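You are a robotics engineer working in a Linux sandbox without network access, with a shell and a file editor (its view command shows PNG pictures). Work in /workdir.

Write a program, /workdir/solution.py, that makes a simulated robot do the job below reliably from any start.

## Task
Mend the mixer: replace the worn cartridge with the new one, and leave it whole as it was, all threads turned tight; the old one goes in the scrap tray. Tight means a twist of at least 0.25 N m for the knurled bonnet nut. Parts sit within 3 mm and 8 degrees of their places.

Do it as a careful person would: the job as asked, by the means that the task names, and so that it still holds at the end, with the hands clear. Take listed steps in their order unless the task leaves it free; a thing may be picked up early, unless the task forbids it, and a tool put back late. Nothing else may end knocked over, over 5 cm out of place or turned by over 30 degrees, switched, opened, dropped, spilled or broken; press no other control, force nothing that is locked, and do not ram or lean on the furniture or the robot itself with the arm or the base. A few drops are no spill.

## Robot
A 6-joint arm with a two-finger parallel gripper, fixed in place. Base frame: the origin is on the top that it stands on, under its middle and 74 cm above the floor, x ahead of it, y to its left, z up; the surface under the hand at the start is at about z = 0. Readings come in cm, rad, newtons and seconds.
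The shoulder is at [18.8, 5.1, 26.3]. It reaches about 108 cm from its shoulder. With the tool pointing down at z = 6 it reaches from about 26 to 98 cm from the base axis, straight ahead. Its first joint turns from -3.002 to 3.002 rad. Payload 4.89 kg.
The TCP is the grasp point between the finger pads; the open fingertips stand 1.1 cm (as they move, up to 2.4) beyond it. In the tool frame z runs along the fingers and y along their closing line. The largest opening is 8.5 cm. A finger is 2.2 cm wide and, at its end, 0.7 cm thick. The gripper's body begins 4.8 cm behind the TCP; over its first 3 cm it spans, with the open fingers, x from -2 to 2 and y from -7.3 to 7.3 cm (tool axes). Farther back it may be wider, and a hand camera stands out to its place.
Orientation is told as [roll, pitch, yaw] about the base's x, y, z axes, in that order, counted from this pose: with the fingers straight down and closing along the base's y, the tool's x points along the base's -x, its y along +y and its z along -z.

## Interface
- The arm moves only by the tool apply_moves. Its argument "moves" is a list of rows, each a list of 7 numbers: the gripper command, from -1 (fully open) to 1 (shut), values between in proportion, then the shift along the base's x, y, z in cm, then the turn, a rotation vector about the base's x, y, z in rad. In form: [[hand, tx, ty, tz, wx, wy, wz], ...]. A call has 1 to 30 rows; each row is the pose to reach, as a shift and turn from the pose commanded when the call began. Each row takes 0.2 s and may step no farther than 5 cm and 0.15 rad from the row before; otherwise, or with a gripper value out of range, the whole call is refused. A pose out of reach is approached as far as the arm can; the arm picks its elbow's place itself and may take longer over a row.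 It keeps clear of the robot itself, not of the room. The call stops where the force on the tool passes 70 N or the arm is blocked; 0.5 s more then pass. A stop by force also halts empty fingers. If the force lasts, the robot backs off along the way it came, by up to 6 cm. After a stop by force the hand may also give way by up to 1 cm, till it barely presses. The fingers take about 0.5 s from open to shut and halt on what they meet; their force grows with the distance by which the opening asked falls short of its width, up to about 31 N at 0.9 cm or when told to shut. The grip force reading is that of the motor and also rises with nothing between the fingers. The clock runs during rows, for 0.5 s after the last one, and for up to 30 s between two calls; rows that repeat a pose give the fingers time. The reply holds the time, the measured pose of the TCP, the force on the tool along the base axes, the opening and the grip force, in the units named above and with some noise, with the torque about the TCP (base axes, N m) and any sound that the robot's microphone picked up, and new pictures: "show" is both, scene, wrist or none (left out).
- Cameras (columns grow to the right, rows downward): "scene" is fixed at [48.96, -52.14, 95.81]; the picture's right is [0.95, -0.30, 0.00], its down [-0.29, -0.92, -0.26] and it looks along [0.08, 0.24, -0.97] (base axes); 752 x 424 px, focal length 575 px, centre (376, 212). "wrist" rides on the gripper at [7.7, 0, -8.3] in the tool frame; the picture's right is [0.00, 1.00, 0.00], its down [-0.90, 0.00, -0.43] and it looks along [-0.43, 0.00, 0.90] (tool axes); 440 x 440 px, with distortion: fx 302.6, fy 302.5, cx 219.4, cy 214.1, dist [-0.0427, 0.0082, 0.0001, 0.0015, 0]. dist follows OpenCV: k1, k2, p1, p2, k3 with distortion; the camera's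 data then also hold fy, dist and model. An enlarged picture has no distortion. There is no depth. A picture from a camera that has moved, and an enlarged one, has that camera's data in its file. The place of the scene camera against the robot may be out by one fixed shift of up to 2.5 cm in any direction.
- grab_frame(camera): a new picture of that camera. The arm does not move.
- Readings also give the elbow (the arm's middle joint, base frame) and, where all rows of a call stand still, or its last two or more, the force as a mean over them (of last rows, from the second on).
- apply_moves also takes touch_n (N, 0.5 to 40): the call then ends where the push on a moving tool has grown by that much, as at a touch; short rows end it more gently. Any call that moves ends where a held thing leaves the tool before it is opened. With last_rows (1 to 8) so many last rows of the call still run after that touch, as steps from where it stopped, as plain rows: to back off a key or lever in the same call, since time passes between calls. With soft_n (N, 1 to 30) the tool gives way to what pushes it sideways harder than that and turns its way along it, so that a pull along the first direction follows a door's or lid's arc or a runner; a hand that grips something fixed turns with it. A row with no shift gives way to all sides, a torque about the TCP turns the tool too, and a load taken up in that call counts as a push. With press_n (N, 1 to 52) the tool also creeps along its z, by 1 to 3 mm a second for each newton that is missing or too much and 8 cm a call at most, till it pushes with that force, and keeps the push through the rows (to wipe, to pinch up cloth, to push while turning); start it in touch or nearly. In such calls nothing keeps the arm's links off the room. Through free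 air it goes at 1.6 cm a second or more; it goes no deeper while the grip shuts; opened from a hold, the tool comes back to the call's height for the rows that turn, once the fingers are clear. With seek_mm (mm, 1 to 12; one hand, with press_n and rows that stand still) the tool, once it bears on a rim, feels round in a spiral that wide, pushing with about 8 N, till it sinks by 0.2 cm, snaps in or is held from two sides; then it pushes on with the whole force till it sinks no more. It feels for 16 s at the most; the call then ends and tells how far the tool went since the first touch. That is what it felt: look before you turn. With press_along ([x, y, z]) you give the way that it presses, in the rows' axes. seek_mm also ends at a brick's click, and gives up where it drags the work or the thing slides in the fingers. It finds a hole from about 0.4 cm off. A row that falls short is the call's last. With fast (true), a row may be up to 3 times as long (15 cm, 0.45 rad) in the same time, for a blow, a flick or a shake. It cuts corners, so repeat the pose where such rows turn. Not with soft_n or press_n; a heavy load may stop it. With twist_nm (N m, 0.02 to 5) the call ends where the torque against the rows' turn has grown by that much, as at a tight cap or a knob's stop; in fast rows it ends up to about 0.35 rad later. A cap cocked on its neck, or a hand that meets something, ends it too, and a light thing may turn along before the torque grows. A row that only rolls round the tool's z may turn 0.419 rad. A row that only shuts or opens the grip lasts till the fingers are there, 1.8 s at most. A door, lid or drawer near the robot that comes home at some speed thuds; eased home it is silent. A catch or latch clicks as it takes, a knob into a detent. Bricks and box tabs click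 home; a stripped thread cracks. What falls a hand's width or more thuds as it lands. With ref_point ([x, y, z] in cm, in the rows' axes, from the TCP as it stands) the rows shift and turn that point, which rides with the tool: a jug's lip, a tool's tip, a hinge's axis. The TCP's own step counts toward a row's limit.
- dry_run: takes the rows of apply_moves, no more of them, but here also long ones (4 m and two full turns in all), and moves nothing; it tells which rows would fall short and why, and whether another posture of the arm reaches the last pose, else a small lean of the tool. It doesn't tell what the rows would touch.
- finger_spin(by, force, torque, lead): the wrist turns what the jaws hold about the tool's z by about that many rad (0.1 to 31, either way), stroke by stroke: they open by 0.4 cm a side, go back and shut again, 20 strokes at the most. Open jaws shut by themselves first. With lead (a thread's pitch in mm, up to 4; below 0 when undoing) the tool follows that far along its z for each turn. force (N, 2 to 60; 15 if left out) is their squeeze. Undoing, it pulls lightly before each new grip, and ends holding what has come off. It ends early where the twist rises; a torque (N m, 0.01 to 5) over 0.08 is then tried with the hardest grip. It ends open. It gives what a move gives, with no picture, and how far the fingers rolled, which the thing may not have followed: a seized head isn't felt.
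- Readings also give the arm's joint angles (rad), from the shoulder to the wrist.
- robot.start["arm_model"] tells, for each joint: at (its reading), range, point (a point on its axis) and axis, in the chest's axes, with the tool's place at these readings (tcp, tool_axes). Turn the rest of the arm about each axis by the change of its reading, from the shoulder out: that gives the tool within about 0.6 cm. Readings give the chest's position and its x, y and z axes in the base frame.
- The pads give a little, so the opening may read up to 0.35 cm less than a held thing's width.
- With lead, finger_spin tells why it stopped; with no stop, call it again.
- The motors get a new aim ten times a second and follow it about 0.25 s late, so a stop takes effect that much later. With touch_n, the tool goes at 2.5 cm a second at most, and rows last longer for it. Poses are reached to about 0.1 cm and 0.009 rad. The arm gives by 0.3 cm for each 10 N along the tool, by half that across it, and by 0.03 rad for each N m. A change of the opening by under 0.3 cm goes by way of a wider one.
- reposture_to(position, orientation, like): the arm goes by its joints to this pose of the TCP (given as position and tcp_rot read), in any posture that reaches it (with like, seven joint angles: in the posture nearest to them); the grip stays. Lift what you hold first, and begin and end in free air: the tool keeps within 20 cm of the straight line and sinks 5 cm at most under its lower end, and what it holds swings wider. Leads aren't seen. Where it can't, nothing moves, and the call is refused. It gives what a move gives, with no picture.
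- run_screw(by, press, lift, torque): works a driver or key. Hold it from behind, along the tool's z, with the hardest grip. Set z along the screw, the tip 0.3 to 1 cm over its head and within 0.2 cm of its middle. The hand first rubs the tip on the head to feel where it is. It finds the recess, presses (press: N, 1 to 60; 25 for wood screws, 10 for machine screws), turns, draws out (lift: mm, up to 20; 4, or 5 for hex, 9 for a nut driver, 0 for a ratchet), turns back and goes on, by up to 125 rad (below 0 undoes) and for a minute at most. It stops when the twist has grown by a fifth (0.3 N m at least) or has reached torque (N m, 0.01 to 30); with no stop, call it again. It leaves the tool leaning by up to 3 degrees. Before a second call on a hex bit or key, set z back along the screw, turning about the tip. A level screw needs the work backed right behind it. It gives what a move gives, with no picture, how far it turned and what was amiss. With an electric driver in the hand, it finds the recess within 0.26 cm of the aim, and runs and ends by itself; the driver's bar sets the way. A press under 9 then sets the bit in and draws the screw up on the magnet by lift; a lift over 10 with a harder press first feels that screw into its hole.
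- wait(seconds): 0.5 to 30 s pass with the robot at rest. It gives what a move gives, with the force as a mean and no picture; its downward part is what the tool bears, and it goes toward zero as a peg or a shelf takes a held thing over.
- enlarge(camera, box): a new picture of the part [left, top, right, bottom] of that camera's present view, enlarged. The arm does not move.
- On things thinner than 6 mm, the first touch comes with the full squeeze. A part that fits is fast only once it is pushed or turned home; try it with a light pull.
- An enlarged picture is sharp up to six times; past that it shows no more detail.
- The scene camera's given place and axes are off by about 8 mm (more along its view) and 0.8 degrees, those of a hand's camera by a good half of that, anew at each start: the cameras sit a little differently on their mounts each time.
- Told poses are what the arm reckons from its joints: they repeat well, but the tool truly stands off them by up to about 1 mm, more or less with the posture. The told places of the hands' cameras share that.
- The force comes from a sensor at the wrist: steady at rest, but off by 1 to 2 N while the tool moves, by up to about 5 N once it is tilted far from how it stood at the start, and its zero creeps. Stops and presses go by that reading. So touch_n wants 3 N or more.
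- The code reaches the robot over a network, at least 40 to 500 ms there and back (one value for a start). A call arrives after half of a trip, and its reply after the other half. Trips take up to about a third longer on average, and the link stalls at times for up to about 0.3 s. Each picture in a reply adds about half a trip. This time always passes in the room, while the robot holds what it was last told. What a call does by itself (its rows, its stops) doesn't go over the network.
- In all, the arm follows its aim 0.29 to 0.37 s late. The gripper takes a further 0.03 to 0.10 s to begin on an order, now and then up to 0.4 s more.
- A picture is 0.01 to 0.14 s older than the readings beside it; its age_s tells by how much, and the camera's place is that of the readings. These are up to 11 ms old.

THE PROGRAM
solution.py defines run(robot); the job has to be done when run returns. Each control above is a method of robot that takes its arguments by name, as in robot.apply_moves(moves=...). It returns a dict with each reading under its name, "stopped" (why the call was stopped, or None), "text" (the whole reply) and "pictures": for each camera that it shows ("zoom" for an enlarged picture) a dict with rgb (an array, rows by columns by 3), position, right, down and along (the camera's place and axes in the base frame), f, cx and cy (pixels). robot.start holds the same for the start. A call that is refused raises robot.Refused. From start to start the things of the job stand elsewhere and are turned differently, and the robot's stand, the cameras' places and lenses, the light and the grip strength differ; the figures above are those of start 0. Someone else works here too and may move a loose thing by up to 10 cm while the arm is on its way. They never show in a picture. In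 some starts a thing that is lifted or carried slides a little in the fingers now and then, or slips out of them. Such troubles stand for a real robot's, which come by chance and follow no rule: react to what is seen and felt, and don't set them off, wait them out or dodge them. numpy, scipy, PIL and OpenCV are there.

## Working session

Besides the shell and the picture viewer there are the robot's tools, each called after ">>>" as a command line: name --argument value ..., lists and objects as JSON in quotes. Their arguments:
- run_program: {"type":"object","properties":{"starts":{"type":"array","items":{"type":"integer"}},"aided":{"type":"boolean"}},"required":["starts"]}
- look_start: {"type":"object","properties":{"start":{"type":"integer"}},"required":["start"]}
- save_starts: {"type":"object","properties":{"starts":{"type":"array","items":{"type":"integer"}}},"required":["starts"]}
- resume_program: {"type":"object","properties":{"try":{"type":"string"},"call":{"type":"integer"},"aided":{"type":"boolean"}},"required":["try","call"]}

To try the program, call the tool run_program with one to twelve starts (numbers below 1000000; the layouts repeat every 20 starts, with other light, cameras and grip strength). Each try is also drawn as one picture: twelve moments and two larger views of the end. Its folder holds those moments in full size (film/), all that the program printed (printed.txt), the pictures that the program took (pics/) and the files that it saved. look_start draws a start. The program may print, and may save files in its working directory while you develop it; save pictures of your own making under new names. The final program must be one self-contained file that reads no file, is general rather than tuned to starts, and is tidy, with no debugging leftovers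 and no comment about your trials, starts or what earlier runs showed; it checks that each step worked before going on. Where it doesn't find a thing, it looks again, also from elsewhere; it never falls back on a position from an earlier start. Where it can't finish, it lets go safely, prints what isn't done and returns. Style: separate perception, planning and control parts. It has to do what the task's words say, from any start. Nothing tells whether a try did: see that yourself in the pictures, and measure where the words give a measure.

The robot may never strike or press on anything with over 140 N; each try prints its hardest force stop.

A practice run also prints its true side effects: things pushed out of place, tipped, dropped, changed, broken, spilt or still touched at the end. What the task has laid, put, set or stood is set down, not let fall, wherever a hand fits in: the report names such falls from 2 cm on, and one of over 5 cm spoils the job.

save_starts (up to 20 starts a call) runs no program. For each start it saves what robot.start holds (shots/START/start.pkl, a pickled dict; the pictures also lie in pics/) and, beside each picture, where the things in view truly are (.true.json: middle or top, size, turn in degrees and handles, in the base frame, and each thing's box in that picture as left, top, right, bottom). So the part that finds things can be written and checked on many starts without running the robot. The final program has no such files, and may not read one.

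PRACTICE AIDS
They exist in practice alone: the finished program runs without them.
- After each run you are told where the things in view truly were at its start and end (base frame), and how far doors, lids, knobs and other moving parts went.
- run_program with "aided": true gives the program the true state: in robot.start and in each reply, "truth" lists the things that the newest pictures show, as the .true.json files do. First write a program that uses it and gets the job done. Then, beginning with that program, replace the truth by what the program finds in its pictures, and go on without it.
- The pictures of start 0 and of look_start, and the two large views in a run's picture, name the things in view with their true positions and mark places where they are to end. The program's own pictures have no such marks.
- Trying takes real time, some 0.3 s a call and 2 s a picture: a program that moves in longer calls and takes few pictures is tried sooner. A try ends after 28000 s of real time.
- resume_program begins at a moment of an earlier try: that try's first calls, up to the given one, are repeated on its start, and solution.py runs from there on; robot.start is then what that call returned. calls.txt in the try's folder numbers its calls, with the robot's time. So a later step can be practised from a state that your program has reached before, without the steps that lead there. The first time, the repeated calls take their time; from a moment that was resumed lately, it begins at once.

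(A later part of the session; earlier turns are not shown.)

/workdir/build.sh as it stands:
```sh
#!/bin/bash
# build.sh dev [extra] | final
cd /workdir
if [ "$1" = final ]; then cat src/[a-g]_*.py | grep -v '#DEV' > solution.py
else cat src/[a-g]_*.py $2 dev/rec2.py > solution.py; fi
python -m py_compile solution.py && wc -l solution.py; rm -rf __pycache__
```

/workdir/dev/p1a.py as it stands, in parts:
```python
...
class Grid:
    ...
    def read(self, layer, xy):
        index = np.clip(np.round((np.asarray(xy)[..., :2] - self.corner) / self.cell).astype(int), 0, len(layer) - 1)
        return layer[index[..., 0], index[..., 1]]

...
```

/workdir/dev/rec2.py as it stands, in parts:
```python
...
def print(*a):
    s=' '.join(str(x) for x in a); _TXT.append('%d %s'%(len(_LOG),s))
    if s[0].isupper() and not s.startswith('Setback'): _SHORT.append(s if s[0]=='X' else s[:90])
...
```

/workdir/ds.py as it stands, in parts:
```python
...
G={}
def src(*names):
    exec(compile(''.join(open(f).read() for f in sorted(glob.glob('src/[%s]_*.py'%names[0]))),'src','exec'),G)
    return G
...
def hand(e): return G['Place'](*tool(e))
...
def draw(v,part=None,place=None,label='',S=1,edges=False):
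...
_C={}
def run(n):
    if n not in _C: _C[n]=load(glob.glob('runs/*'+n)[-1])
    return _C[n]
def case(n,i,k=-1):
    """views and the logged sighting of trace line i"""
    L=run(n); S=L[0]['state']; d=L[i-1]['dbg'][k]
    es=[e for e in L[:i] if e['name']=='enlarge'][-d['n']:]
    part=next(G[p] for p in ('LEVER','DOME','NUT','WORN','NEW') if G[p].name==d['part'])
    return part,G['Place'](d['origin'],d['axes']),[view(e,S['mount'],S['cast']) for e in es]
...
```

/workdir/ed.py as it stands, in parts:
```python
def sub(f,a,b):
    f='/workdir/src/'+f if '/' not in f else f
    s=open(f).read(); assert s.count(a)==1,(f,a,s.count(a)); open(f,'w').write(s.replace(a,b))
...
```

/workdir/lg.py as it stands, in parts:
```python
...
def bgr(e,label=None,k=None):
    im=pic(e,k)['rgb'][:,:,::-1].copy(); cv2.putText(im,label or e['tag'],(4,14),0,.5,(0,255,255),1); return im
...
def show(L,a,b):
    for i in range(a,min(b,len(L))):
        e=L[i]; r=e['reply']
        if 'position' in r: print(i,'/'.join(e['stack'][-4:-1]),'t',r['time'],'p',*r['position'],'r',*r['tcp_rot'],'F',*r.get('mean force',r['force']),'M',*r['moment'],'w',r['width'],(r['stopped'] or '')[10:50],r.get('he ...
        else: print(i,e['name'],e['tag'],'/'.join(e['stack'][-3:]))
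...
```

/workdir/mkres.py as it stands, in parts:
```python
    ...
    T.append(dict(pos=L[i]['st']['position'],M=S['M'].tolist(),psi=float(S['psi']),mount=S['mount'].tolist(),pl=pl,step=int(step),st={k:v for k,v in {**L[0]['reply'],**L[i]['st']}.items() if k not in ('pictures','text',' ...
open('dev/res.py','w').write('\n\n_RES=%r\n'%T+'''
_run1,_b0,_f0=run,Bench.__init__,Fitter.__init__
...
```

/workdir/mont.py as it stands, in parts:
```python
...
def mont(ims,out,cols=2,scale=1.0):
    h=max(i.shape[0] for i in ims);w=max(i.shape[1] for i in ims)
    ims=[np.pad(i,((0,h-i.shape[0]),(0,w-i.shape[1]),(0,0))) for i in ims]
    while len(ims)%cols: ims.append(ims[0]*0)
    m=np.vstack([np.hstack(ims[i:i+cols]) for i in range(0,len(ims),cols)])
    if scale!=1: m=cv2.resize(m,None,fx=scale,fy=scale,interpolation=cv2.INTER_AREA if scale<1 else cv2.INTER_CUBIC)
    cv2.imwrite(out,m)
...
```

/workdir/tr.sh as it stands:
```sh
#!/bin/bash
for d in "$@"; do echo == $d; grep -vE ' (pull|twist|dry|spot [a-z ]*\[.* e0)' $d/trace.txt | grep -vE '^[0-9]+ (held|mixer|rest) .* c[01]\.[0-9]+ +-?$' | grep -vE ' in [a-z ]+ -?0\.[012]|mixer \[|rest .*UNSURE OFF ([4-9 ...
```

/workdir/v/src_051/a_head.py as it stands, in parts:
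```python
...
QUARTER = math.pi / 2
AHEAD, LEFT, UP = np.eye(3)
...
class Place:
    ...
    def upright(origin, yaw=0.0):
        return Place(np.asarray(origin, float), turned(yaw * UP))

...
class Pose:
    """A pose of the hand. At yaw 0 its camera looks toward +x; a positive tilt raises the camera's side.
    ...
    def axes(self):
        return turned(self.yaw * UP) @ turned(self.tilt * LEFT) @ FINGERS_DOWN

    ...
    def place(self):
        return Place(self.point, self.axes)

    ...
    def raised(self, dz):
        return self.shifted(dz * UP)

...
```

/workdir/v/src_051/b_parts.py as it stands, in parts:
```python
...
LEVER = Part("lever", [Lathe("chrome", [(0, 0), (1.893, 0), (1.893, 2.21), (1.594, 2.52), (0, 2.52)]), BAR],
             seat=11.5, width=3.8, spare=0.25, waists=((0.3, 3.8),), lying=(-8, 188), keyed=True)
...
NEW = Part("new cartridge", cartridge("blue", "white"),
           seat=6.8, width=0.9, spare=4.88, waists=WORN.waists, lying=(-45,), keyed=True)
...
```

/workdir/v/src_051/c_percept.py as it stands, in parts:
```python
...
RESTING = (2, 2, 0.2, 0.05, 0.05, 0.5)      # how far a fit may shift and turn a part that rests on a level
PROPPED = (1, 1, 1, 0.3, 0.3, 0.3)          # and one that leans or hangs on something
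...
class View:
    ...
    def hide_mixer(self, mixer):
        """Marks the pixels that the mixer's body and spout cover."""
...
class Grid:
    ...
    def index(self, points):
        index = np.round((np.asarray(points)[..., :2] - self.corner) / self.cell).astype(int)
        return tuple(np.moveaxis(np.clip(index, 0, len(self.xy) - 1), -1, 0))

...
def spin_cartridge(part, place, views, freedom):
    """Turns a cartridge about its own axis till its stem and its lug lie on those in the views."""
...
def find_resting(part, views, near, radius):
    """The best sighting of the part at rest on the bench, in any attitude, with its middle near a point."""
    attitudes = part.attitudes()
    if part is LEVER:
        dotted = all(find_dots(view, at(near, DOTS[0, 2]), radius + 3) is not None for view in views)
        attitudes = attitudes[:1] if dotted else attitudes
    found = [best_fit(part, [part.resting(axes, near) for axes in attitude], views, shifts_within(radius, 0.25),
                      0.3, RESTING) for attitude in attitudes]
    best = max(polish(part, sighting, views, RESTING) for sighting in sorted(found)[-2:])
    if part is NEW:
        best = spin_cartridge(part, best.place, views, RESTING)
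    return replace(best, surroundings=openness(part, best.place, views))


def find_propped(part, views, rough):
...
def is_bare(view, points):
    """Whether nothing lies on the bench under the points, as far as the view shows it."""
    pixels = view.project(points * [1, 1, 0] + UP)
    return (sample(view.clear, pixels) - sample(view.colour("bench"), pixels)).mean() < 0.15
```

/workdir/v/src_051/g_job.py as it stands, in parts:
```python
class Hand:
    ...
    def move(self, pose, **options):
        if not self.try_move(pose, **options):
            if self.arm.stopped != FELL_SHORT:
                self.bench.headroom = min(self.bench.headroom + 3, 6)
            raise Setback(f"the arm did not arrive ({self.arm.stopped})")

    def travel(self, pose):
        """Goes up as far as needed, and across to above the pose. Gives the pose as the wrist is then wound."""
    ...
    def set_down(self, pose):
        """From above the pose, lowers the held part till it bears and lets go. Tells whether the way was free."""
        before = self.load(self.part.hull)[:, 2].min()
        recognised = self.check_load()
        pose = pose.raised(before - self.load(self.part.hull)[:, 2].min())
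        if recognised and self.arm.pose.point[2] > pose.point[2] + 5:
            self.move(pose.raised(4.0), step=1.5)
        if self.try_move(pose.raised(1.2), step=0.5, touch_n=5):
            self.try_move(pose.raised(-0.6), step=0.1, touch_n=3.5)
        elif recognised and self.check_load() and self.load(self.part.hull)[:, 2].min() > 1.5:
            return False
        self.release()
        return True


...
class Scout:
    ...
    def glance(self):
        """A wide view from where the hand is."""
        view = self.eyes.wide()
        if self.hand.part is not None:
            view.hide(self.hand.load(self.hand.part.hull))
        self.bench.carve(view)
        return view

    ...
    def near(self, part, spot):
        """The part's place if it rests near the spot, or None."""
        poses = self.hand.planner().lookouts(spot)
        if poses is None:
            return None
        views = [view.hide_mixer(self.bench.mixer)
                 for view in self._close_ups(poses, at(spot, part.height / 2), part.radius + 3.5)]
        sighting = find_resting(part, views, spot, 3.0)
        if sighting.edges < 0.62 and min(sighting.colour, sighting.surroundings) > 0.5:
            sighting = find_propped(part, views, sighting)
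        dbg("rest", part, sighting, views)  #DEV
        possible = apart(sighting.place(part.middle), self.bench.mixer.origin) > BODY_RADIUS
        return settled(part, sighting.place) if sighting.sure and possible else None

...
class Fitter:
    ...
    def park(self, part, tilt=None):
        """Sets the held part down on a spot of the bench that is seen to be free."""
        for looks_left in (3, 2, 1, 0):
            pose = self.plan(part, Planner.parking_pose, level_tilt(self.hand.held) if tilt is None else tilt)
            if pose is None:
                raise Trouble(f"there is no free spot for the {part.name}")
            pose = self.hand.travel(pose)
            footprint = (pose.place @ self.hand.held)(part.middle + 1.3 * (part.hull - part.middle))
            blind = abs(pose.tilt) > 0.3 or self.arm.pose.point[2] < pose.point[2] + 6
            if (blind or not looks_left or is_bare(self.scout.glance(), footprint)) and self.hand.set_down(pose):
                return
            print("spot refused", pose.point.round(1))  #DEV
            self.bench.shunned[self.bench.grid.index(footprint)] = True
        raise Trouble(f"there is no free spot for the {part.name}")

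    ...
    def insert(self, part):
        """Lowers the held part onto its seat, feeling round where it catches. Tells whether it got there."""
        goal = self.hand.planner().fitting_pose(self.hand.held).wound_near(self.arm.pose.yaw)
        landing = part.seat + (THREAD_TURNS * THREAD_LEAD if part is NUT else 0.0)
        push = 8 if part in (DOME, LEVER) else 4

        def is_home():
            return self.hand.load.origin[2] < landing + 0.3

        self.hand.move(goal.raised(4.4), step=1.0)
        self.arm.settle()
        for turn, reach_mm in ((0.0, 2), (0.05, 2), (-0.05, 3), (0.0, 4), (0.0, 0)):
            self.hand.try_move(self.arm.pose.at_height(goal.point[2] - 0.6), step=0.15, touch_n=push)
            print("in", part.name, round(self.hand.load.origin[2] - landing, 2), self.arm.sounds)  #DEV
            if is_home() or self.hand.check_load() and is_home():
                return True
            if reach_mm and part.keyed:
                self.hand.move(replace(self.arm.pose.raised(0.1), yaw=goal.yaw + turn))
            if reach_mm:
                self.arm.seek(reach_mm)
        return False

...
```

```bash
cd /workdir && sed -n '/^15[0-9] /,/^19[0-9] /p' runs/056_start413/trace.txt | cut -c1-220; cat dev/rec2.py
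```

```text
155 rest nut [54.57 -9.78  2.43] yaw 175.6 sl 89.5 e0.83 c0.99  -
156 righting 89 [54.6 -9.   3.7] [266.   0.  70.] 4.6
172 held nut [-0.75 -0.01  1.38] yaw 175.6 sl 19.2 e0.90 c0.97  -
173 Setback with the nut: the arm did not arrive (it fell short).
178 Setback with the nut: the arm did not arrive (it fell short).
184 held nut [-1.16 -0.01  1.37] yaw -178.9 sl 88.5 e0.98 c0.75  -
198 held worn  [0.12 0.03 5.9 ] yaw -79.8 sl 0.3 e0.86 c0.97  -


import pickle as _pickle, traceback as _tb, time as _time, builtins as _bi
_LOG=[]; _TXT=[]; _SHORT=[]
def print(*a):
    s=' '.join(str(x) for x in a); _TXT.append('%d %s'%(len(_LOG),s))
    if s[0].isupper() and not s.startswith('Setback'): _SHORT.append(s if s[0]=='X' else s[:90])
def _tr(part,s):
    for t in _LOG[-1]['reply'].get('truth') or []:
        if part.name in t['name'] and 'leaflet' not in t['name'] and (part is not NUT or 'bonnet' in t['name']):
            d=np.linalg.norm(np.array(t['centre'])-s.place(part.middle))
            return '' if d<.3 and abs(t.get('tilt',0)-math.degrees(s.place.slant))<4 else 'OFF %.1f true %s tilt %s'%(d,t['centre'],t.get('tilt'))
    return '-'
def dbg(kind,part,s,views,hand=None):
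    pl=s.place if hand is None else hand.inverse@s.place
    print(kind,part.name[:5],pl.origin.round(2),'yaw %.1f sl %.1f e%.2f c%.2f'%(math.degrees(s.place.yaw),math.degrees(s.place.slant),s.edges,s.colour),'' if s.sure else 'UNSURE',_tr(part,s))
    _LOG[-1].setdefault('dbg',[]).append(dict(kind=kind,part=part.name,origin=s.place.origin,axes=s.place.axes,edges=s.edges,colour=s.colour,n=len(views)))
class _Rec:
    def __init__(s, robot):
        s._r=robot; s.start=robot.start; s.Refused=robot.Refused; s.tag=''; s.fitter=None; s._add('start',{},robot.start)
    def _add(s,name,kw,r):
        r2=dict(r); r2['pictures']={k:dict(v,rgb=cv2.imencode('.png',v['rgb'])[1]) for k,v in (r.get('pictures') or {}).items()}
        st=[f.name for f in _tb.extract_stack()[:-2] if f.filename==_Rec.__init__.__code__.co_filename]
        _LOG.append(dict(name=name,kw=kw,reply=r2,tag=s.tag,stack=st,cpu=_time.process_time()))
    def __getattr__(s,name):
        f=getattr(s._r,name)
        def g(**kw):
            r=f(**kw); s._add(name,kw,r); return r
        return g
_run=run
def run(robot):
    rec=_Rec(robot)
    try: _run(rec)
    except Exception: print('X',_tb.format_exc()[-900:])
    finally:
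        if rec.fitter:
            b=rec.fitter.bench; e=rec.fitter.hand.eyes
            _LOG[0]['state']=dict(M=b.mixer.origin,psi=b.mixer.yaw,mount=e.mount,cast=e.cast,other=b.other,known=b.known(None))
        _pickle.dump(_LOG,open('log.pkl','wb')); open('trace.txt','w').write('\n'.join(_TXT)+'\n')
        _bi.print(' '.join(_SHORT),'cpu %d'%_time.process_time())
```

```bash
cd /workdir && sed -n 1,10p src/c_percept.py; sed -n 58,68p src/c_percept.py; sed -n 200,327p src/c_percept.py; cat mont.py; python - <<'EOF'
from ds import *
src('a-f')
L=run('056_start413'); show(L,156,186)
for i in (172,177): print(L[i]['reply']['text'][:400]); print(np.round(L[i]['kw']['moves'],2)[[0,-1]])
part,pl,vs=case('056_start409',352)
cv2.imwrite('pics/l409.png',np.hstack([draw(v,part,pl) for v in vs]+[draw(v) for v in vs][:1]))
EOF
grep -n "spot" runs/056_start409/trace.txt | tail -12
```

```text
# ======================================================================================
# Perception
# ======================================================================================

RESTING = (2, 2, 0.2, 0.05, 0.05, 0.5)      # how far a fit may shift and turn a part that rests on a level
PROPPED = (1, 1, 1, 0.3, 0.3, 0.3)          # and one that leans or hangs on something


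        return self

    def hide_mixer(self, mixer):
        """Marks the pixels that the mixer's body and spout cover."""
        girth = [NUT.width / 2 * heading(angle) for angle in spread(0, TURN, 0.3)]
        self.hide(mixer([at(xy, z) for xy in girth for z in (1, BODY_TOP)]))
        ball = (SPOUT_HALF + 0.1) * unit(np.array(list(itertools.product(range(-2, 3), repeat=3))))
        for ends in itertools.pairwise(SPOUT_AXIS):
            self.hide(mixer(np.vstack([ball + end for end in ends])))
        return self

    return cv2.filter2D(layer, -1, (stencil / stencil.sum()).astype(np.float32), borderType=cv2.BORDER_CONSTANT)


@dataclass(frozen=True)
class Sighting:
    """A part's place, with the shares of its edges, its surface and its surroundings that the pictures bear out."""
    place: Place
    edges: float
    colour: float
    length: float
    surroundings: float = 0.8

    @property
    def merit(self):
        return self.length * (self.edges - 0.3 - 0.5 * (1 - self.colour))

    @property
    def sure(self):
        return min(self.edges, self.colour) > 0.45 and self.edges + 0.5 * self.colour + 0.4 * self.surroundings > 1.28

    def __lt__(self, other):
        return self.merit < other.merit


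def outline(part, place, view):
    """The part's edge points that the view shows: in the part's frame, as pixels, and their normals."""
    points, tangents = part.edges(place.inverse(view.camera.origin))
    placed = place(points)
    return points, view.project(placed), view.across(placed, tangents @ place.axes.T)


def colour_match(part, place, view, shifts):
    """For each shift in pixels, how many of the part's surface points have their colour, and how many are seen."""
    right, seen = np.zeros(len(shifts)), np.zeros(len(shifts))
    for colour, points in part.patches(place.inverse(view.camera.origin), place.axes[2]):
        if len(points):
            pixels = view.project(place(points)) + shifts[:, None]
            right += sample(view.colour(colour), pixels).sum(1)
            seen += sample(view.clear, pixels).sum(1)
    return right, seen


def appraise(part, place, views):
    """How well the views bear out that the part is at the place. Edges that overlap in a view count once."""
    found = expected = right = seen = 0.0
    for view in views:
        points, pixels, normals = outline(part, place, view)
        scale, shown = view.scale(place.origin), view.sees(place(points))
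        overlaps = (spatial.distance.cdist(pixels, pixels) < 0.45 * SPACING * scale).sum(1)
        found += (view.edges.nearest(pixels, normals, max(1.3, 0.05 * scale))[1] / overlaps)[shown].sum()
        expected += max((shown / overlaps).sum(), (0.3 / overlaps).sum())
        right, seen = np.add((right, seen), np.ravel(colour_match(part, place, view, np.zeros((1, 2)))))
    return Sighting(place, found / max(expected, 20), (right + 2) / (seen + 3), expected * SPACING)


def slide(part, place, views, shifts, tolerance):
    """The shift that lays the part best on the views: (merit, place)."""
    merit, middle = np.zeros(len(shifts)), place(part.middle)
    for view in views:
        _, pixels, normals = outline(part, place, view)
        moves = (view.project(middle + shifts) - view.project(middle)).astype(np.float32)
        gaps = view.edges.gaps(pixels[::2].astype(np.float32) + moves[:, None], normals[::2])
        right, seen = colour_match(part, place, view, moves)
        near = np.clip(1.2 - gaps / (tolerance * view.scale(middle)), 0, 1).mean(1)
        merit += len(pixels) * (near - 0.5 + 0.5 * right / max(seen.max(), 5))
    return merit.max(), place.shifted(shifts[merit.argmax()])


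def refine(part, place, views, freedom, frame=np.eye(3)):
    """Draws the part's edges onto those of the views.

    `freedom` tells how far the place may well be out: along the three axes of the frame, and about them.
    """
    moved = np.zeros(6)
    stiffness = np.diag(0.04 / np.array(freedom) ** 2)
    for reach in (0.3, 0.25, 0.2, 0.15, 0.12, 0.09, 0.07, 0.05, 0.05):
        pivot = place(part.middle)
        lhs, rhs = stiffness.copy(), -stiffness @ moved
        for view in views:
            points, pixels, normals = outline(part, place, view)
            scale = view.scale(pivot)
            within = max(1.5, reach * scale)
            targets, near = view.edges.nearest(pixels, normals, within)
            misses = ((targets - pixels) * normals).sum(1)
            placed = place(points)
            slopes = np.stack([((view.project(placed + 0.01 * axis) - pixels) * normals).sum(1) / 0.01
                               for axis in frame.T], -1)
            jacobian = np.c_[slopes, np.cross((placed - pivot) @ frame, slopes)] / scale
            weights = near * (1 - (misses / within) ** 2) ** 2 * view.sees(placed)
            lhs += jacobian.T @ (jacobian * weights[:, None])
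            rhs += jacobian.T @ (weights * misses) / scale
        step = np.linalg.solve(lhs, rhs)
        moved += step
        place = place.swung(frame @ step[3:], pivot).shifted(frame @ step[:3])
    return appraise(part, place, views)


def shifts_within(radius, step, heights=(0.0,)):
    return np.array([at(xy, z) for z in heights for xy in Grid((0, 0), radius, step).xy.reshape(-1, 2)])


def best_fit(part, places, views, shifts, tolerance, freedom, frame=np.eye(3)):
    """Slides the part over the views from each of the places, and refines the likeliest."""
    tries = sorted((slide(part, place, views, shifts, tolerance) for place in places), key=lambda entry: -entry[0])
    return max(refine(part, place, views, freedom, frame) for _, place in tries[:3])


def polish(part, sighting, views, freedom, span=0.08):
    """Searches finely round a sighting, since edges that run side by side can hold a fit a little off."""
    if freedom is RESTING:
        turns, heights = np.outer(np.linspace(-span, span, 6), UP), [0.0]
    else:
        turns, heights = itertools.product(np.linspace(-span, span, 5), repeat=3), np.linspace(-0.4, 0.4, 9)
    places = [sighting.place.swung(turn, sighting.place(part.middle)) for turn in turns]
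    scale = math.sqrt(span / 0.08)
    shifts = scale * shifts_within(0.4, 0.08, heights)
    return max(sighting, best_fit(part, places, views, shifts, scale * 0.13, freedom))


def spin_cartridge(part, place, views, freedom):
    """Turns a cartridge about its own axis till its stem and its lug lie on those in the views."""
    def spun(start, angle):
        return start.swung(angle * start.axes[:, 2], start.origin)

    square = max(appraise(part, spun(place, angle), views) for angle in spread(0, TURN, 0.12)).place
    return max(refine(part, spun(square, k * QUARTER), views, freedom) for k in range(4))


import sys,cv2,numpy as np
def mont(ims,out,cols=2,scale=1.0):
    h=max(i.shape[0] for i in ims);w=max(i.shape[1] for i in ims)
    ims=[np.pad(i,((0,h-i.shape[0]),(0,w-i.shape[1]),(0,0))) for i in ims]
    while len(ims)%cols: ims.append(ims[0]*0)
    m=np.vstack([np.hstack(ims[i:i+cols]) for i in range(0,len(ims),cols)])
    if scale!=1: m=cv2.resize(m,None,fx=scale,fy=scale,interpolation=cv2.INTER_AREA if scale<1 else cv2.INTER_CUBIC)
    cv2.imwrite(out,m)
if __name__=='__main__':
    out,cols,scale=sys.argv[1],int(sys.argv[2]),float(sys.argv[3])
    ims=[]
    for f in sys.argv[4:]:
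        i=cv2.imread(f); cv2.putText(i,f.split('/')[-1][:-4],(4,14),0,0.5,(0,255,255),1); ims.append(i)
    mont(ims,out,cols,scale)
156 move/try_move/glide t 256.1 p 54.64 -9.06 27.58 r -0.005 0.0 -1.374 F 0.0 0.3 -0.5 M -0.04 -0.02 0.0 w 6.4  
157 move/try_move/glide t 257.2 p 54.64 -9.06 27.58 r -0.005 -0.002 -1.651 F -0.5 -0.1 -0.1 M 0.03 -0.06 0.01 w 6.4  
158 <genexpr>/try_move/glide t 263.8 p 54.58 -9.02 15.64 r -0.005 0.0 -1.648 F 0.0 0.0 0.0 M 0.0 0.0 0.0 w 6.4  
159 <genexpr>/try_move/glide t 270.5 p 54.6 -9.07 3.68 r -0.005 -0.002 -1.648 F 0.1 -0.2 0.0 M 0.03 0.01 0.01 w 6.4  
160 fetch/pick_up/grasp t 271.3 p 54.6 -9.07 3.68 r -0.005 -0.002 -1.648 F 0.1 0.0 0.1 M 0.0 0.01 0.0 w 6.4  
161 fetch/pick_up/grasp t 272.2 p 54.7 -8.95 3.68 r 0.004 0.0 -1.648 F -0.1 -0.4 0.4 M 0.05 -0.03 0.0 w 6.4  
162 fetch/pick_up/grasp t 273.0 p 54.6 -9.05 3.65 r 0.004 0.0 -1.648 F 0.2 -0.2 -0.3 M 0.02 0.03 -0.01 w 6.4  
163 grasp/squeeze/fingers t 274.1 p 54.6 -9.05 3.65 r 0.004 0.0 -1.648 F 0.18 -0.43 -0.4 M 0.08 0.03 0.0 w 4.6  
164 grasp/squeeze/fingers t 275.1 p 54.6 -9.05 3.66 r 0.004 0.0 -1.648 F 0.27 -0.31 -0.18 M 0.03 0.02 -0.01 w 4.6  
165 move/try_move/glide t 276.4 p 54.57 -9.04 5.15 r 0.004 0.0 -1.648 F 0.0 -0.2 -1.6 M 0.02 -0.01 -0.01 w 4.6  
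166 dry_run  <genexpr>/within_reach/would_pass
167 dry_run  <genexpr>/within_reach/would_pass
168 dry_run  <genexpr>/within_reach/would_pass
169 move/try_move/glide t 279.2 p 54.6 -9.0 22.79 r 0.004 0.0 -1.648 F -0.1 0.2 -1.6 M -0.03 -0.03 0.0 w 4.6  
170 move/try_move/glide t 281.6 p 53.86 -5.37 22.8 r 0.0 1.227 -1.649 F -0.7 0.3 -1.5 M -0.01 -0.05 0.07 w 4.6  
171 enlarge  set_down/check_load/close_up
172 move/try_move/glide t 284.9 p 53.78 -5.35 7.17 r 0.143 1.213 -1.51 F -9.0 7.1 55.7 M -0.59 -1.59 0.34 w 4.6  
173 dry_run  <genexpr>/within_reach/would_pass
174 dry_run  <genexpr>/within_reach/would_pass
175 dry_run  <genexpr>/within_reach/would_pass
176 try_move/glide/_send t 286.3 p 53.67 -5.68 7.21 r 0.012 1.206 -1.508 F -12.5 -1.5 56.6 M -0.42 -1.65 -0.03 w 4.6  
177 move/try_move/glide t 288.8 p 54.42 -14.04 5.44 r -0.014 0.007 -1.557 F -0.1 0.2 -1.1 M -0.01 -0.01 0.01 w 4.6  
178 dry_run  <genexpr>/within_reach/would_pass
179 dry_run  <genexpr>/within_reach/would_pass
180 dry_run  <genexpr>/within_reach/would_pass
181 move/try_move/glide t 289.9 p 54.38 -14.01 6.72 r -0.005 -0.003 -1.555 F 0.0 -0.3 -1.8 M 0.04 -0.02 0.0 w 4.6  
182 move/try_move/glide t 290.8 p 54.39 -14.01 6.71 r -0.005 -0.002 -1.555 F -0.3 -0.3 -1.4 M 0.04 -0.03 -0.01 w 4.6  
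183 enlarge  set_down/check_load/close_up
184 set_down/try_move/glide t 292.6 p 54.37 -14.01 4.95 r 0.002 -0.002 -1.555 F -0.2 0.2 -0.6 M -0.03 -0.04 0.01 w 4.6  
185 set_down/try_move/glide t 296.2 p 54.37 -14.0 3.63 r 0.002 -0.002 -1.555 F -0.1 0.2 0.2 M -0.03 -0.01 -0.01 w 4.6  row 15: the force on the tool changed b 
time: 284.9
position: [53.78, -5.35, 7.17]
tcp_rot: [0.143, 1.213, -1.51]
force: [-9.0, 7.1, 55.7]
moment: [-0.59, -1.59, 0.34]
width: 4.6
finger_force: 28.7
joint angles: [-0.801, 0.714, 0.0, 1.918, 1.578, 0.78, 0.332]
elbow: [25.89, -19.51, 58.41]
joints allow a turn about the tool's z of: [2.618, -3.316]
chest position: [-0.02, -0.0, 26.3]
chest axes: [[1.0, 0.0, 0.0011], [0.0, 1.0, -0.0001], [
[[  0.25   0.     0.    -1.4    0.     0.     0.  ]
 [  0.25   0.     0.   -16.86   0.     0.     0.  ]]
time: 288.8
position: [54.42, -14.04, 5.44]
tcp_rot: [-0.014, 0.007, -1.557]
force: [-0.1, 0.2, -1.1]
moment: [-0.01, -0.01, 0.01]
width: 4.6
finger_force: 29.0
joint angles: [-0.55, 0.483, 0.0, 2.145, 2.613, 1.573, 1.005]
elbow: [23.19, -9.7, 63.92]
joints allow a turn about the tool's z of: [1.92, -4.014]
chest position: [0.0, -0.0, 26.3]
chest axes: [[1.0, 0.0, 0.0], [0.0, 1.0, 0.0], [0.0, 0.0,
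[[ 0.25  0.07 -0.97 -0.05 -0.13 -0.01 -0.  ]
 [ 0.25  0.62 -8.69 -0.42 -1.21 -0.07  0.  ]]
42:346 spot lever [ 39.9 -19.6] 0.19 e0.38 c0.80
43:346 spot lever [ 43.4 -22.6] 0.08 e0.32 c0.70
44:346 spot lever [ 42.9 -16.1] 0.08 e0.28 c0.99
45:346 spot lever [49.4 -9.1] 0.06 e0.38 c0.74
46:346 spot lever [ 56.4 -10.6] 0.06 e0.40 c0.72
47:346 spot lever [ 38.4 -15.1] 0.06 e0.29 c0.99
51:389 spot lever [22.9 10.9] 0.66 e0.45 c0.89
52:389 spot lever [38.4 21.9] 0.47 e0.39 c0.91
53:389 spot lever [25.9  7.4] 0.45 e0.26 c0.88
54:389 spot lever [19.9 14.4] 0.42 e0.35 c0.93
55:389 spot lever [48.9 12.9] 0.41 e0.43 c0.99
56:389 spot lever [ 74.4 -13.6] 0.4 e0.36 c0.99
```

View /workdir/pics/l409.png

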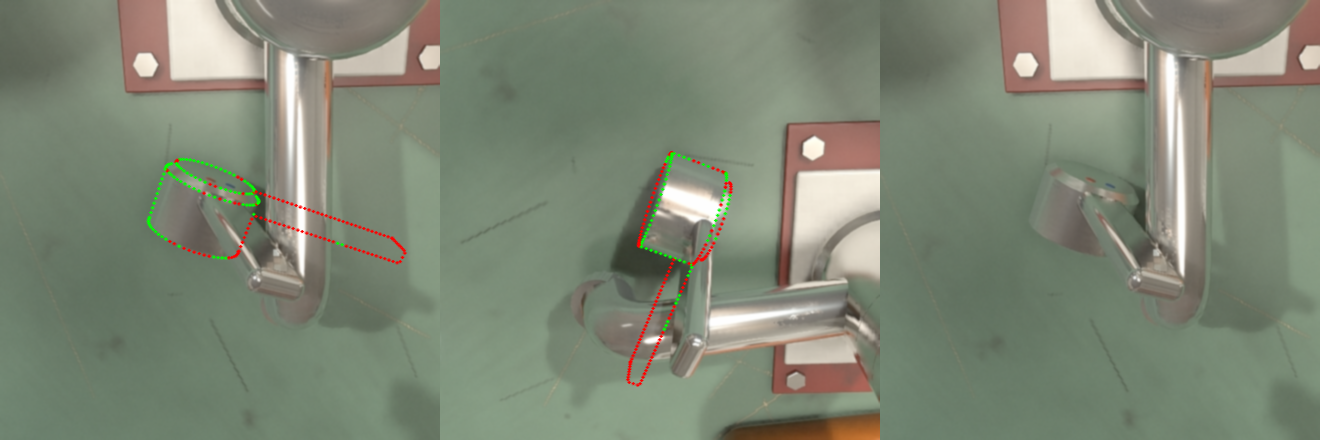

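```bash
cd /workdir && python - <<'EOF'
from ds import *
src('a-f')
L=run('056_start413')
ims=[]
for i,e in enumerate(L[:230]):
    if i>95 and e['reply'].get('pictures') and e['name'] in('grab_frame','enlarge'):
        ims.append(bgr(e,'%d %s'%(i,np.round(e['st']['position']))))
print(len(ims)); mont(ims[:24],'pics/m413.png',6,0.55)
show(L,127,152)
EOF
```

```text
26
127 move/try_move/glide t 203.2 p 57.81 -13.26 20.69 r 0.0 -0.522 1.496 F -0.7 0.4 -0.9 M -0.04 -0.09 0.0 w 6.4  
128 <genexpr>/try_move/glide t 209.8 p 57.81 -13.27 8.94 r 0.002 -0.522 1.494 F -0.4 -0.1 -0.2 M -0.03 -0.05 0.03 w 6.4  
129 <genexpr>/try_move/glide t 213.7 p 57.84 -13.3 2.69 r 0.002 -0.52 1.494 F -0.6 0.4 -0.6 M -0.07 -0.07 0.03 w 6.4  
130 fetch/pick_up/grasp t 214.6 p 57.84 -13.3 2.69 r 0.002 -0.52 1.494 F -0.5 0.5 -0.6 M -0.09 -0.08 0.03 w 6.4  
131 fetch/pick_up/grasp t 215.4 p 57.73 -13.22 2.69 r 0.002 -0.529 1.494 F -0.3 0.5 0.0 M -0.12 -0.04 0.03 w 6.4  
132 fetch/pick_up/grasp t 216.3 p 57.79 -13.3 2.69 r -0.009 -0.522 1.491 F -1.0 0.5 -0.5 M -0.08 -0.14 -0.02 w 6.4  
133 grasp/squeeze/fingers t 217.3 p 57.8 -13.31 2.69 r -0.009 -0.522 1.491 F -0.65 0.49 -0.27 M -0.12 -0.1 0.0 w 4.67  
134 grasp/squeeze/fingers t 218.4 p 57.8 -13.31 2.7 r -0.009 -0.522 1.491 F -0.57 0.69 0.07 M -0.12 -0.09 0.01 w 4.67  
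135 move/try_move/glide t 219.6 p 57.82 -13.29 4.16 r -0.009 -0.52 1.491 F -0.1 0.4 -1.6 M -0.06 -0.02 0.03 w 4.67  
136 dry_run  <genexpr>/within_reach/would_pass
137 dry_run  <genexpr>/within_reach/would_pass
138 dry_run  <genexpr>/within_reach/would_pass
139 move/try_move/glide t 223.0 p 57.8 -13.25 26.84 r -0.005 -0.524 1.492 F -0.1 0.7 -1.8 M -0.06 -0.02 0.03 w 4.67  
140 move/try_move/glide t 228.1 p 55.28 -11.29 26.8 r -0.009 0.803 -1.17 F 1.2 -1.9 -0.7 M 0.13 0.11 0.09 w 4.67  
141 move/try_move/glide t 229.6 p 54.78 -10.96 26.83 r -0.009 1.046 -1.653 F -0.5 0.5 -1.3 M -0.06 -0.05 0.07 w 4.67  
142 enlarge  set_down/check_load/close_up
143 move/try_move/glide t 233.4 p 54.79 -10.93 6.9 r -0.009 1.045 -1.652 F -0.6 0.4 -1.7 M -0.02 -0.04 0.05 w 4.67  
144 set_down/try_move/glide t 235.2 p 54.79 -10.94 4.16 r -0.009 1.044 -1.651 F -0.5 0.4 -0.8 M -0.11 -0.03 0.07 w 4.67  
145 set_down/try_move/glide t 238.4 p 54.77 -10.93 3.12 r -0.009 1.046 -1.651 F -0.6 0.1 0.4 M -0.09 -0.04 0.07 w 4.67  row 13: the force on the tool changed b 
146 set_down/release/fingers t 239.5 p 54.77 -10.93 3.12 r -0.009 1.046 -1.651 F -0.71 0.38 0.12 M -0.14 -0.07 0.03 w 6.52  
147 move/try_move/glide t 241.3 p 54.37 -15.24 5.64 r -0.009 1.045 -1.653 F -0.7 0.9 -0.8 M -0.04 -0.05 0.04 w 6.52  
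148 dry_run  <genexpr>/within_reach/would_pass
149 dry_run  <genexpr>/within_reach/would_pass
150 move/try_move/glide t 244.5 p 54.37 -15.25 28.0 r -0.009 1.042 -1.653 F -0.7 0.1 -1.2 M 0.06 -0.07 0.03 w 8.53  
151 move/try_move/glide t 248.0 p 55.0 -9.06 27.93 r -0.002 0.0 -0.079 F -0.1 -0.5 -0.3 M 0.05 -0.03 0.01 w 8.53  
```

View /workdir/pics/m413.png

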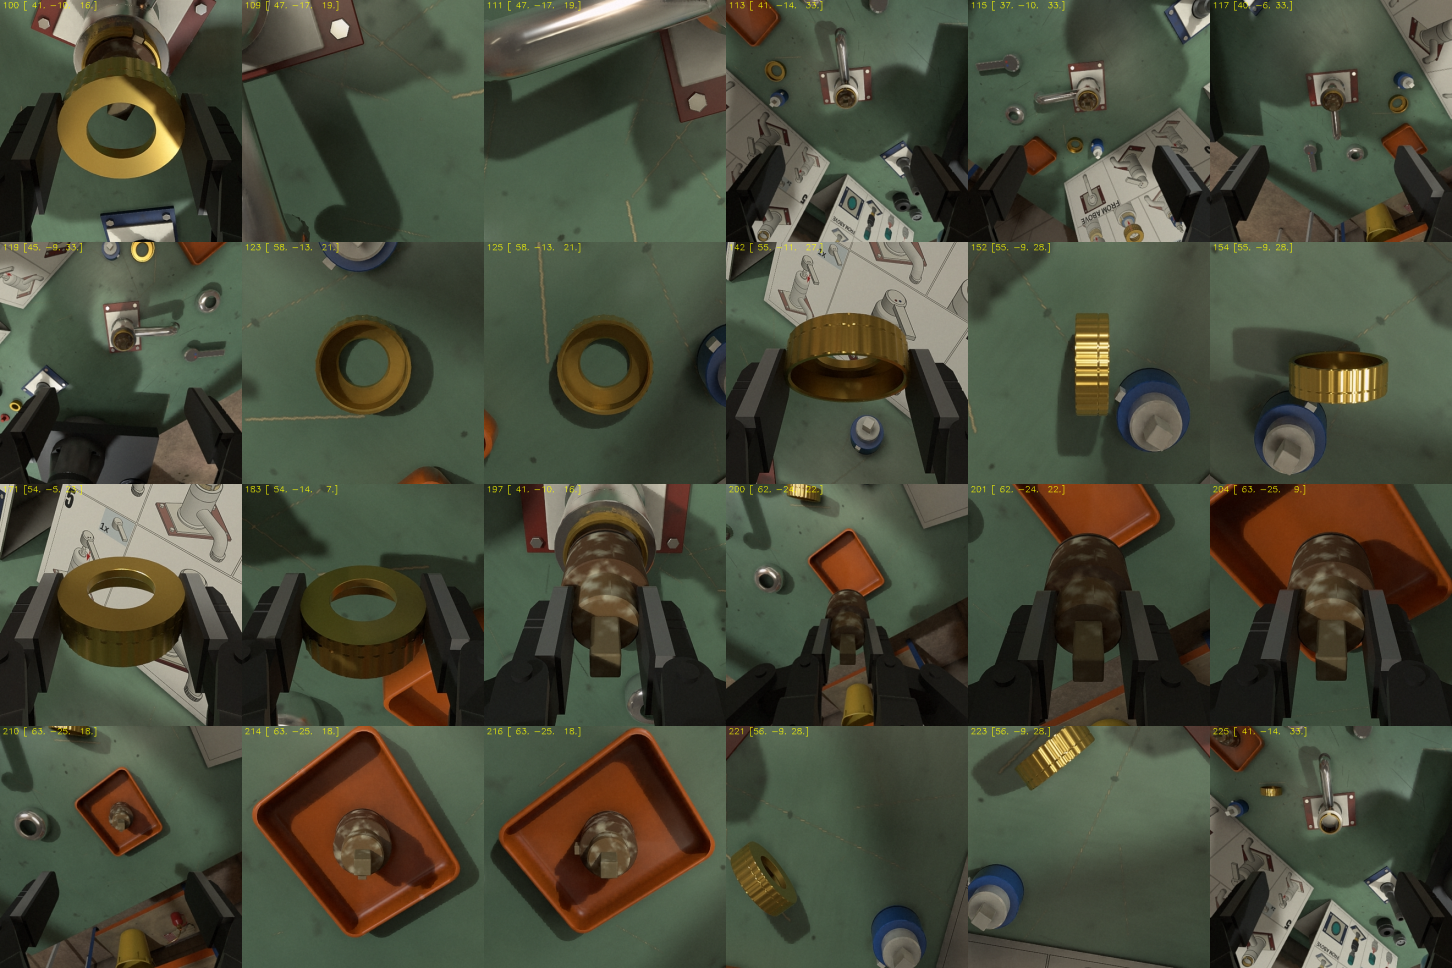

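```bash
cd /workdir && cp -r src v/src_056 && cat ed.py && python - <<'EOF'
def edit(p,*pairs):
    s=open(p).read()
    for a,b in pairs:
        assert s.count(a)==1,(a,s.count(a)); s=s.replace(a,b)
    open(p,'w').write(s)
edit('src/c_percept.py',
('''    """Turns a cartridge about its own axis till its stem and its lug lie on those in the views."""
''','''    """Turns a part about its own axis till its stem and its lug, or its bar, lie on those in the views."""
'''),
('''    if part is NEW:
        best = spin_cartridge(part, best.place, views, RESTING)
''','''    if part is NEW:
        best = spin_cartridge(part, best.place, views, RESTING)
    elif part is LEVER and abs(best.place.slant - QUARTER) < 0.5:     # its bar may lean on something
        best = max(best, spin_cartridge(part, best.place, views, PROPPED))
'''))
s=open('src/c_percept.py').read().replace('spin_cartridge','fit_spin'); open('src/c_percept.py','w').write(s)
edit('src/g_job.py',
('''        if recognised and self.arm.pose.point[2] > pose.point[2] + 5:
            self.move(pose.raised(4.0), step=1.5)
''',''),
('''            pose = self.hand.travel(pose)
            footprint = (pose.place @ self.hand.held)(part.middle + 1.3 * (part.hull - part.middle))
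            blind = abs(pose.tilt) > 0.3 or self.arm.pose.point[2] < pose.point[2] + 6
            if (blind or not looks_left or is_bare(self.scout.glance(), footprint)) and self.hand.set_down(pose):
                return
''','''            footprint = (pose.place @ self.hand.held)(part.middle + 1.3 * (part.hull - part.middle))
            self.hand.travel(Pose(pose.point + 6 * UP, pose.yaw))
            bare = not looks_left or is_bare(self.scout.glance(), footprint)
            if bare and self.hand.set_down(self.hand.travel(pose)):
                return
'''),
('''        self.hand.move(goal.raised(4.4), step=1.0)
''','''        if (goal.place @ self.hand.held).slant > 0.3:
            return False
        self.hand.move(goal.raised(4.4), step=1.0)
'''))
EOF
grep -n spin_cartridge src/*.py *.py dev/*.py | grep -v "^solution"; cat > tl2.py <<'EOF'
from ds import *
import multiprocessing as mp, sys
src('a-f')
def one(a):
    n,i,k=a; part,pl,vs=case(n,i,k); L=run(n); S=L[0]['state']; d=L[i-1]['dbg'][k]
    vs=[v.hide_mixer(G['Place'].upright(S['M'],S['psi'])) for v in vs]
    s=G['find_resting'](part,vs,pl(part.middle),3.0)
    if s.edges<0.62 and min(s.colour,s.surroundings)>0.5: s=G['find_propped'](part,vs,s)
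    ds._C.clear()
    return '%s %d was e%.2f c%.2f bar %4.0f | now e%.2f c%.2f s%.2f bar %4.0f %s d=%.1f'%(n,i,d['edges'],d['colour'],math.degrees(math.asin(pl.axes[2,0])),s.edges,s.colour,s.surroundings,math.degrees(math.asin(s.place.axes[2,0])),'SURE' if s.sure else '',np.linalg.norm(s.place(part.middle)-pl(part.middle))),s.place(part.middle).round(1)
import ds
A=[]
for d in sorted(glob.glob('runs/05[46]_*')+glob.glob('runs/04[3-9]_*')):
    if not os.path.exists(d+'/trace.txt'): continue
    for l in open(d+'/trace.txt'):
        w=l.split()
        if w[1:3]==['rest','lever'] and float(w[w.index('sl')+1])>30: A.append((d[5:],int(w[0]),-1))
print(len(A))
with mp.Pool(2) as p:
    for r in p.imap(one,A): print(*r,flush=True)
EOF
timeout 570 python tl2.py
```

```text
def sub(f,a,b):
    f='/workdir/src/'+f if '/' not in f else f
    s=open(f).read(); assert s.count(a)==1,(f,a,s.count(a)); open(f,'w').write(s.replace(a,b))
def block(f,a,b,new):
    f='/workdir/src/'+f; s=open(f).read(); i=s.index(a); j=s.index(b,i); open(f,'w').write(s[:i]+new+s[j:])
trest.py:12:    other=sorted(spin_cartridge.dbg if p is NEW else find_resting.dbg+[s]*(p is LEVER))[-2]
22
046_start1 1052 was e0.25 c0.83 bar   -8 | now e0.69 c0.97 s0.98 bar   -0 SURE d=1.2 [ 13.9 -44.1   1.2]
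046_start6 722 was e0.16 c0.44 bar   -8 | now e0.24 c0.76 s0.79 bar   -5  d=3.6 [ 34.  -32.9   1.6]
046_start6 750 was e0.07 c0.34 bar   -0 | now e0.24 c0.92 s0.72 bar   -6  d=4.5 [ 34.4 -31.    1.3]
047_start6 785 was e0.53 c0.91 bar    0 | now e0.70 c0.96 s0.98 bar   -0 SURE d=0.1 [ 44.7 -32.8   1.3]
054_start323 50 was e0.33 c0.84 bar   -9 | now e0.36 c0.94 s0.73 bar  -60  d=2.9 [ 24.3 -37.9  -1. ]
054_start323 64 was e0.62 c0.99 bar   -8 | now e0.61 c0.99 s0.95 bar   -8 SURE d=0.0 [ 11.9 -34.1   1.5]
054_start323 75 was e0.71 c0.97 bar   -7 | now e0.71 c0.97 s0.95 bar   -7 SURE d=0.0 [ 11.9 -34.1   1.5]
054_start323 86 was e0.73 c0.96 bar   -6 | now e0.74 c0.95 s0.95 bar   -5 SURE d=0.0 [ 11.9 -34.1   1.6]
054_start323 134 was e0.63 c0.99 bar    0 | now e0.63 c0.99 s0.93 bar    0 SURE d=0.0 [ 14.1 -38.6   1.2]
054_start323 161 was e0.69 c0.97 bar   -7 | now e0.69 c0.97 s0.68 bar   -7 SURE d=0.0 [  3.3 -57.3   1.5]
056_start409 337 was e0.36 c0.97 bar   -8 | now e0.35 c0.95 s0.56 bar   -0  d=0.3 [ 42.5 -13.2   1.3]
056_start409 352 was e0.48 c0.50 bar   -7 | now e0.56 c0.90 s0.99 bar   73 SURE d=4.1 [ 40.1 -19.1   4.9]
056_start409 358 was e0.41 c0.86 bar   -9 | now e0.35 c0.98 s0.70 bar  -51  d=2.3 [ 40.9 -13.3  -0.6]
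056_start409 364 was e0.20 c0.98 bar   -9 | now e0.39 c0.86 s0.79 bar    1  d=0.6 [ 40.3 -13.2   1.4]
056_start409 406 was e0.25 c0.85 bar   -7 | now e0.25 c0.89 s0.26 bar   -0  d=3.4 [18.6 12.4  1.3]
056_start409 413 was e0.36 c0.99 bar   -0 | now e0.37 c0.99 s0.36 bar   -1  d=0.1 [50.5 10.2  1.3]
056_start409 420 was e0.29 c0.99 bar   -8 | now e0.31 c0.93 s0.53 bar    1  d=0.5 [41.4 22.5  1.2]
056_start410 47 was e0.26 c0.01 bar   -1 | now e0.25 c0.01 s1.00 bar   -0  d=0.1 [ 37.2 -23.8   1.1]
056_start410 63 was e0.64 c0.91 bar    1 | now e0.64 c0.91 s0.72 bar    1 SURE d=0.1 [42.3  2.6  1.4]
056_start410 93 was e0.63 c0.98 bar   -8 | now e0.63 c0.98 s0.84 bar   -8 SURE d=0.0 [48.6  1.1  1.3]
056_start411 349 was e0.40 c0.86 bar   -8 | now e0.46 c0.98 s0.75 bar  -75  d=3.8 [ 50.6 -30.9  -1.6]
056_start411 363 was e0.64 c0.93 bar   -8 | now e0.65 c0.93 s0.96 bar   -9 SURE d=0.1 [ 33.1 -22.9   1.3]
```

```bash
cd /workdir && python - <<'EOF'
from ed import *
sub('c_percept.py','''    elif part is LEVER and abs(best.place.slant - QUARTER) < 0.5:     # its bar may lean on something
        best = max(best, fit_spin(part, best.place, views, PROPPED))
''','''    elif part is LEVER and abs(best.place.slant - QUARTER) < 0.5:     # its bar may stand up against something
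        leaning = fit_spin(part, best.place, views, PROPPED)
        best = max(best, leaning) if leaning.place.axes[2, 0] > 0 else best
''')
EOF
sed -n 320,327p runs/056_start409/calls.txt; python mkres.py 056_start409:328:7; python - <<'EOF'
import math
s=open('dev/res.py').read()
line=[l for l in s.split('\n') if l.startswith('_RES=')][0]
R=eval(line[5:]); r=R[0]; print(r['pos'],r['st']['width'])
r['pl']={'LEVER':([40.9,-14,0.0],math.radians(-80)),'WORN':([54.1,-9.4,0.4],0.0),'NEW':([40.9,-10.0,6.8],r['psi'])}
open('dev/res.py','w').write(s.replace(line,'_RES=%r'%R))
EOF
./build.sh dev dev/res.py
```

```text
320 602.3 s apply_moves
321 604.8 s apply_moves
322 607.0 s wait
323 608.3 s apply_moves
324 611.6 s apply_moves
325 611.8 s enlarge
326 614.5 s apply_moves
327 615.6 s apply_moves
056_start409 615.6 enlarge
[40.88, -10.11, 21.33] 8.48
2119 solution.py
```

>>> resume_program --try "runs/056_start409" --call 328

```text
start 409: the program ran to its end; ended at 854 s after 121 calls; force stops 0; side effects: none; picture: runs/057_start409/film.png
truly, at the start (base frame, cm): new cartridge middle [49.7, -26.5, 3.3], turned 30.0 degrees; chrome dome middle [40.9, -10.0, 10.0], turned 10.0 degrees; mixer lever middle [41.4, -13.3, 12.8], turned 10.0 degrees; scrap tray top [54.1, -9.4, 0.4], turned -164.0 degrees
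truly, at the end (base frame, cm): new cartridge middle [40.9, -10.2, 10.0], turned 11.0 degrees; knurled bonnet nut middle [40.9, -10.0, 9.6], turned 4.0 degrees; chrome dome middle [40.9, -10.0, 10.0], turned 10.0 degrees; mixer lever middle [39.9, -19.0, 5.0], turned -12.0 degrees; worn cartridge middle [54.1, -9.4, 3.7], turned 91.0 degrees; scrap tray top [54.1, -9.4, 0.4], turned -164.0 degrees; scrap tray middle [54.1, -9.4, 1.3], turned -164.0 degrees; mixer leaflet middle [66.7, 5.0, 13.3], turned -46.0 degrees
Stopped, since the lever is nowhere to be seen. Not done: fit the lever. cpu 98
```

```bash
cd /workdir && ./tr.sh runs/057_start409; sed -i 's/\[40.9, -14, 0.0\]/[39.35, -16.4, 0.0]/' dev/res.py && ./build.sh dev dev/res.py
```

```text
== runs/057_start409
33 rest lever [ 44.35 -13.68 1.94] yaw -156.5 sl 90.3 e0.18 c0.97 UNSURE -
81 ventures [26.1 7.6 19.1]
85 rest lever [22.52 6.91 2.6 ] yaw 135.2 sl 179.7 e0.28 c0.86 UNSURE -
100 ventures [27.5 3.4 19.1]
104 rest lever [23.64 7.7 1.88] yaw 133.8 sl 88.8 e0.34 c0.99 UNSURE -
111 rest lever [38.9 20.16 2.37] yaw 44.1 sl 178.1 e0.32 c0.96 UNSURE -
118 mixer lever [41. -9.91 11.9 ] yaw 15.4 sl 26.2 e0.33 c0.97 UNSURE -
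118 Stopped, since the lever is nowhere to be seen. Not done: fit the lever.
2119 solution.py
```

>>> resume_program --try "runs/056_start409" --call 328

```text
start 409: the program ran to its end; ended at 999 s after 202 calls; force stops 0; side effects: none; picture: runs/058_start409/film.png
truly, at the start (base frame, cm): new cartridge middle [49.7, -26.5, 3.3], turned 30.0 degrees; chrome dome middle [40.9, -10.0, 10.0], turned 10.0 degrees; mixer lever middle [41.4, -13.3, 12.8], turned 10.0 degrees; scrap tray top [54.1, -9.4, 0.4], turned -164.0 degrees
truly, at the end (base frame, cm): chrome dome middle [40.9, -10.0, 10.0], turned 10.0 degrees; mixer lever middle [41.3, -13.3, 12.8], turned 8.0 degrees; worn cartridge middle [54.1, -9.4, 3.7], turned 91.0 degrees; scrap tray top [54.1, -9.4, 0.4], turned -164.0 degrees; scrap tray middle [54.1, -9.4, 1.3], turned -164.0 degrees; mixer leaflet middle [66.7, 5.0, 13.3], turned -46.0 degrees
The mixer is mended. cpu 95
```

```bash
cd /workdir && grep -v dry runs/058_start409/trace.txt | cut -c1-120; ./build.sh dev
```

```text
26 mixer [ 40.93 -10.11   0.  ] -80.0
32 rest lever [ 38.91 -20.03   1.71] yaw -13.0 sl 89.6 e0.53 c0.87  -
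34 righting 90 [ 41.2 -18.5  10. ] [-12. -20.  50.] 0.6
38 way out [-0.6  0.8  0.3]
46 spot refused [ 49.6 -36.2   2.8]
55 held lever [ 4.62 -1.91  7.14] yaw 48.1 sl 89.4 e0.93 c0.98  -
66 rest lever [ 38.53 -45.07   1.95] yaw 47.1 sl 92.6 e0.63 c0.99  -
67 righting 93 [ 38.3 -44.9   3.4] [317.   0.  70.] 3.8
81 held lever [-0.58 -0.01  1.82] yaw 54.7 sl 19.9 e0.98 c0.90  -
83 Setback with the lever: it slipped out of the fingers.
90 rest lever [ 25.62 -19.54   2.48] yaw -27.8 sl 179.4 e0.34 c0.50 UNSURE -
98 spot lever [ 26.4 -19.1] 0.37 e0.71 c0.98
104 rest lever [ 25.67 -19.54   2.47] yaw 44.8 sl 179.3 e0.70 c0.99  -
105 righting 179 [ 26.2 -20.1   3.5] [135. -30.  60.] 3.8
118 held lever [-0.22  0.05  1.43] yaw -164.6 sl 90.4 e0.88 c0.98  -
128 rest lever [ 37.08 -29.11   1.88] yaw -165.0 sl 90.3 e0.68 c0.98  -
129 righting 90 [ 37.  -28.8   3.4] [285.   0.  70.] 3.8
146 held lever [-0.39 -0.01  1.58] yaw -112.0 sl 19.5 e0.96 c0.89  -
157 rest lever [ 34.45 -31.14  -0.13] yaw -161.3 sl 0.5 e0.46 c0.53 UNSURE -
165 spot lever [ 34.9 -32.6] 0.38 e0.73 c0.96
171 rest lever [ 34.42 -31.14  -0.06] yaw -74.2 sl 0.3 e0.84 c0.95  -
183 held lever [-0.01 -0.    2.64] yaw -81.8 sl 3.3 e0.77 c0.95  -
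188 in lever 1.53 []
189 held lever [-0.    0.06  2.57] yaw -81.8 sl 0.2 e0.93 c0.96  -
192 in lever 0.06 ['snap']
199 mixer lever [ 40.93 -10.08  11.5 ] yaw -80.0 sl 0.1 e0.86 c0.93  -
199 The mixer is mended.
2099 solution.py
```

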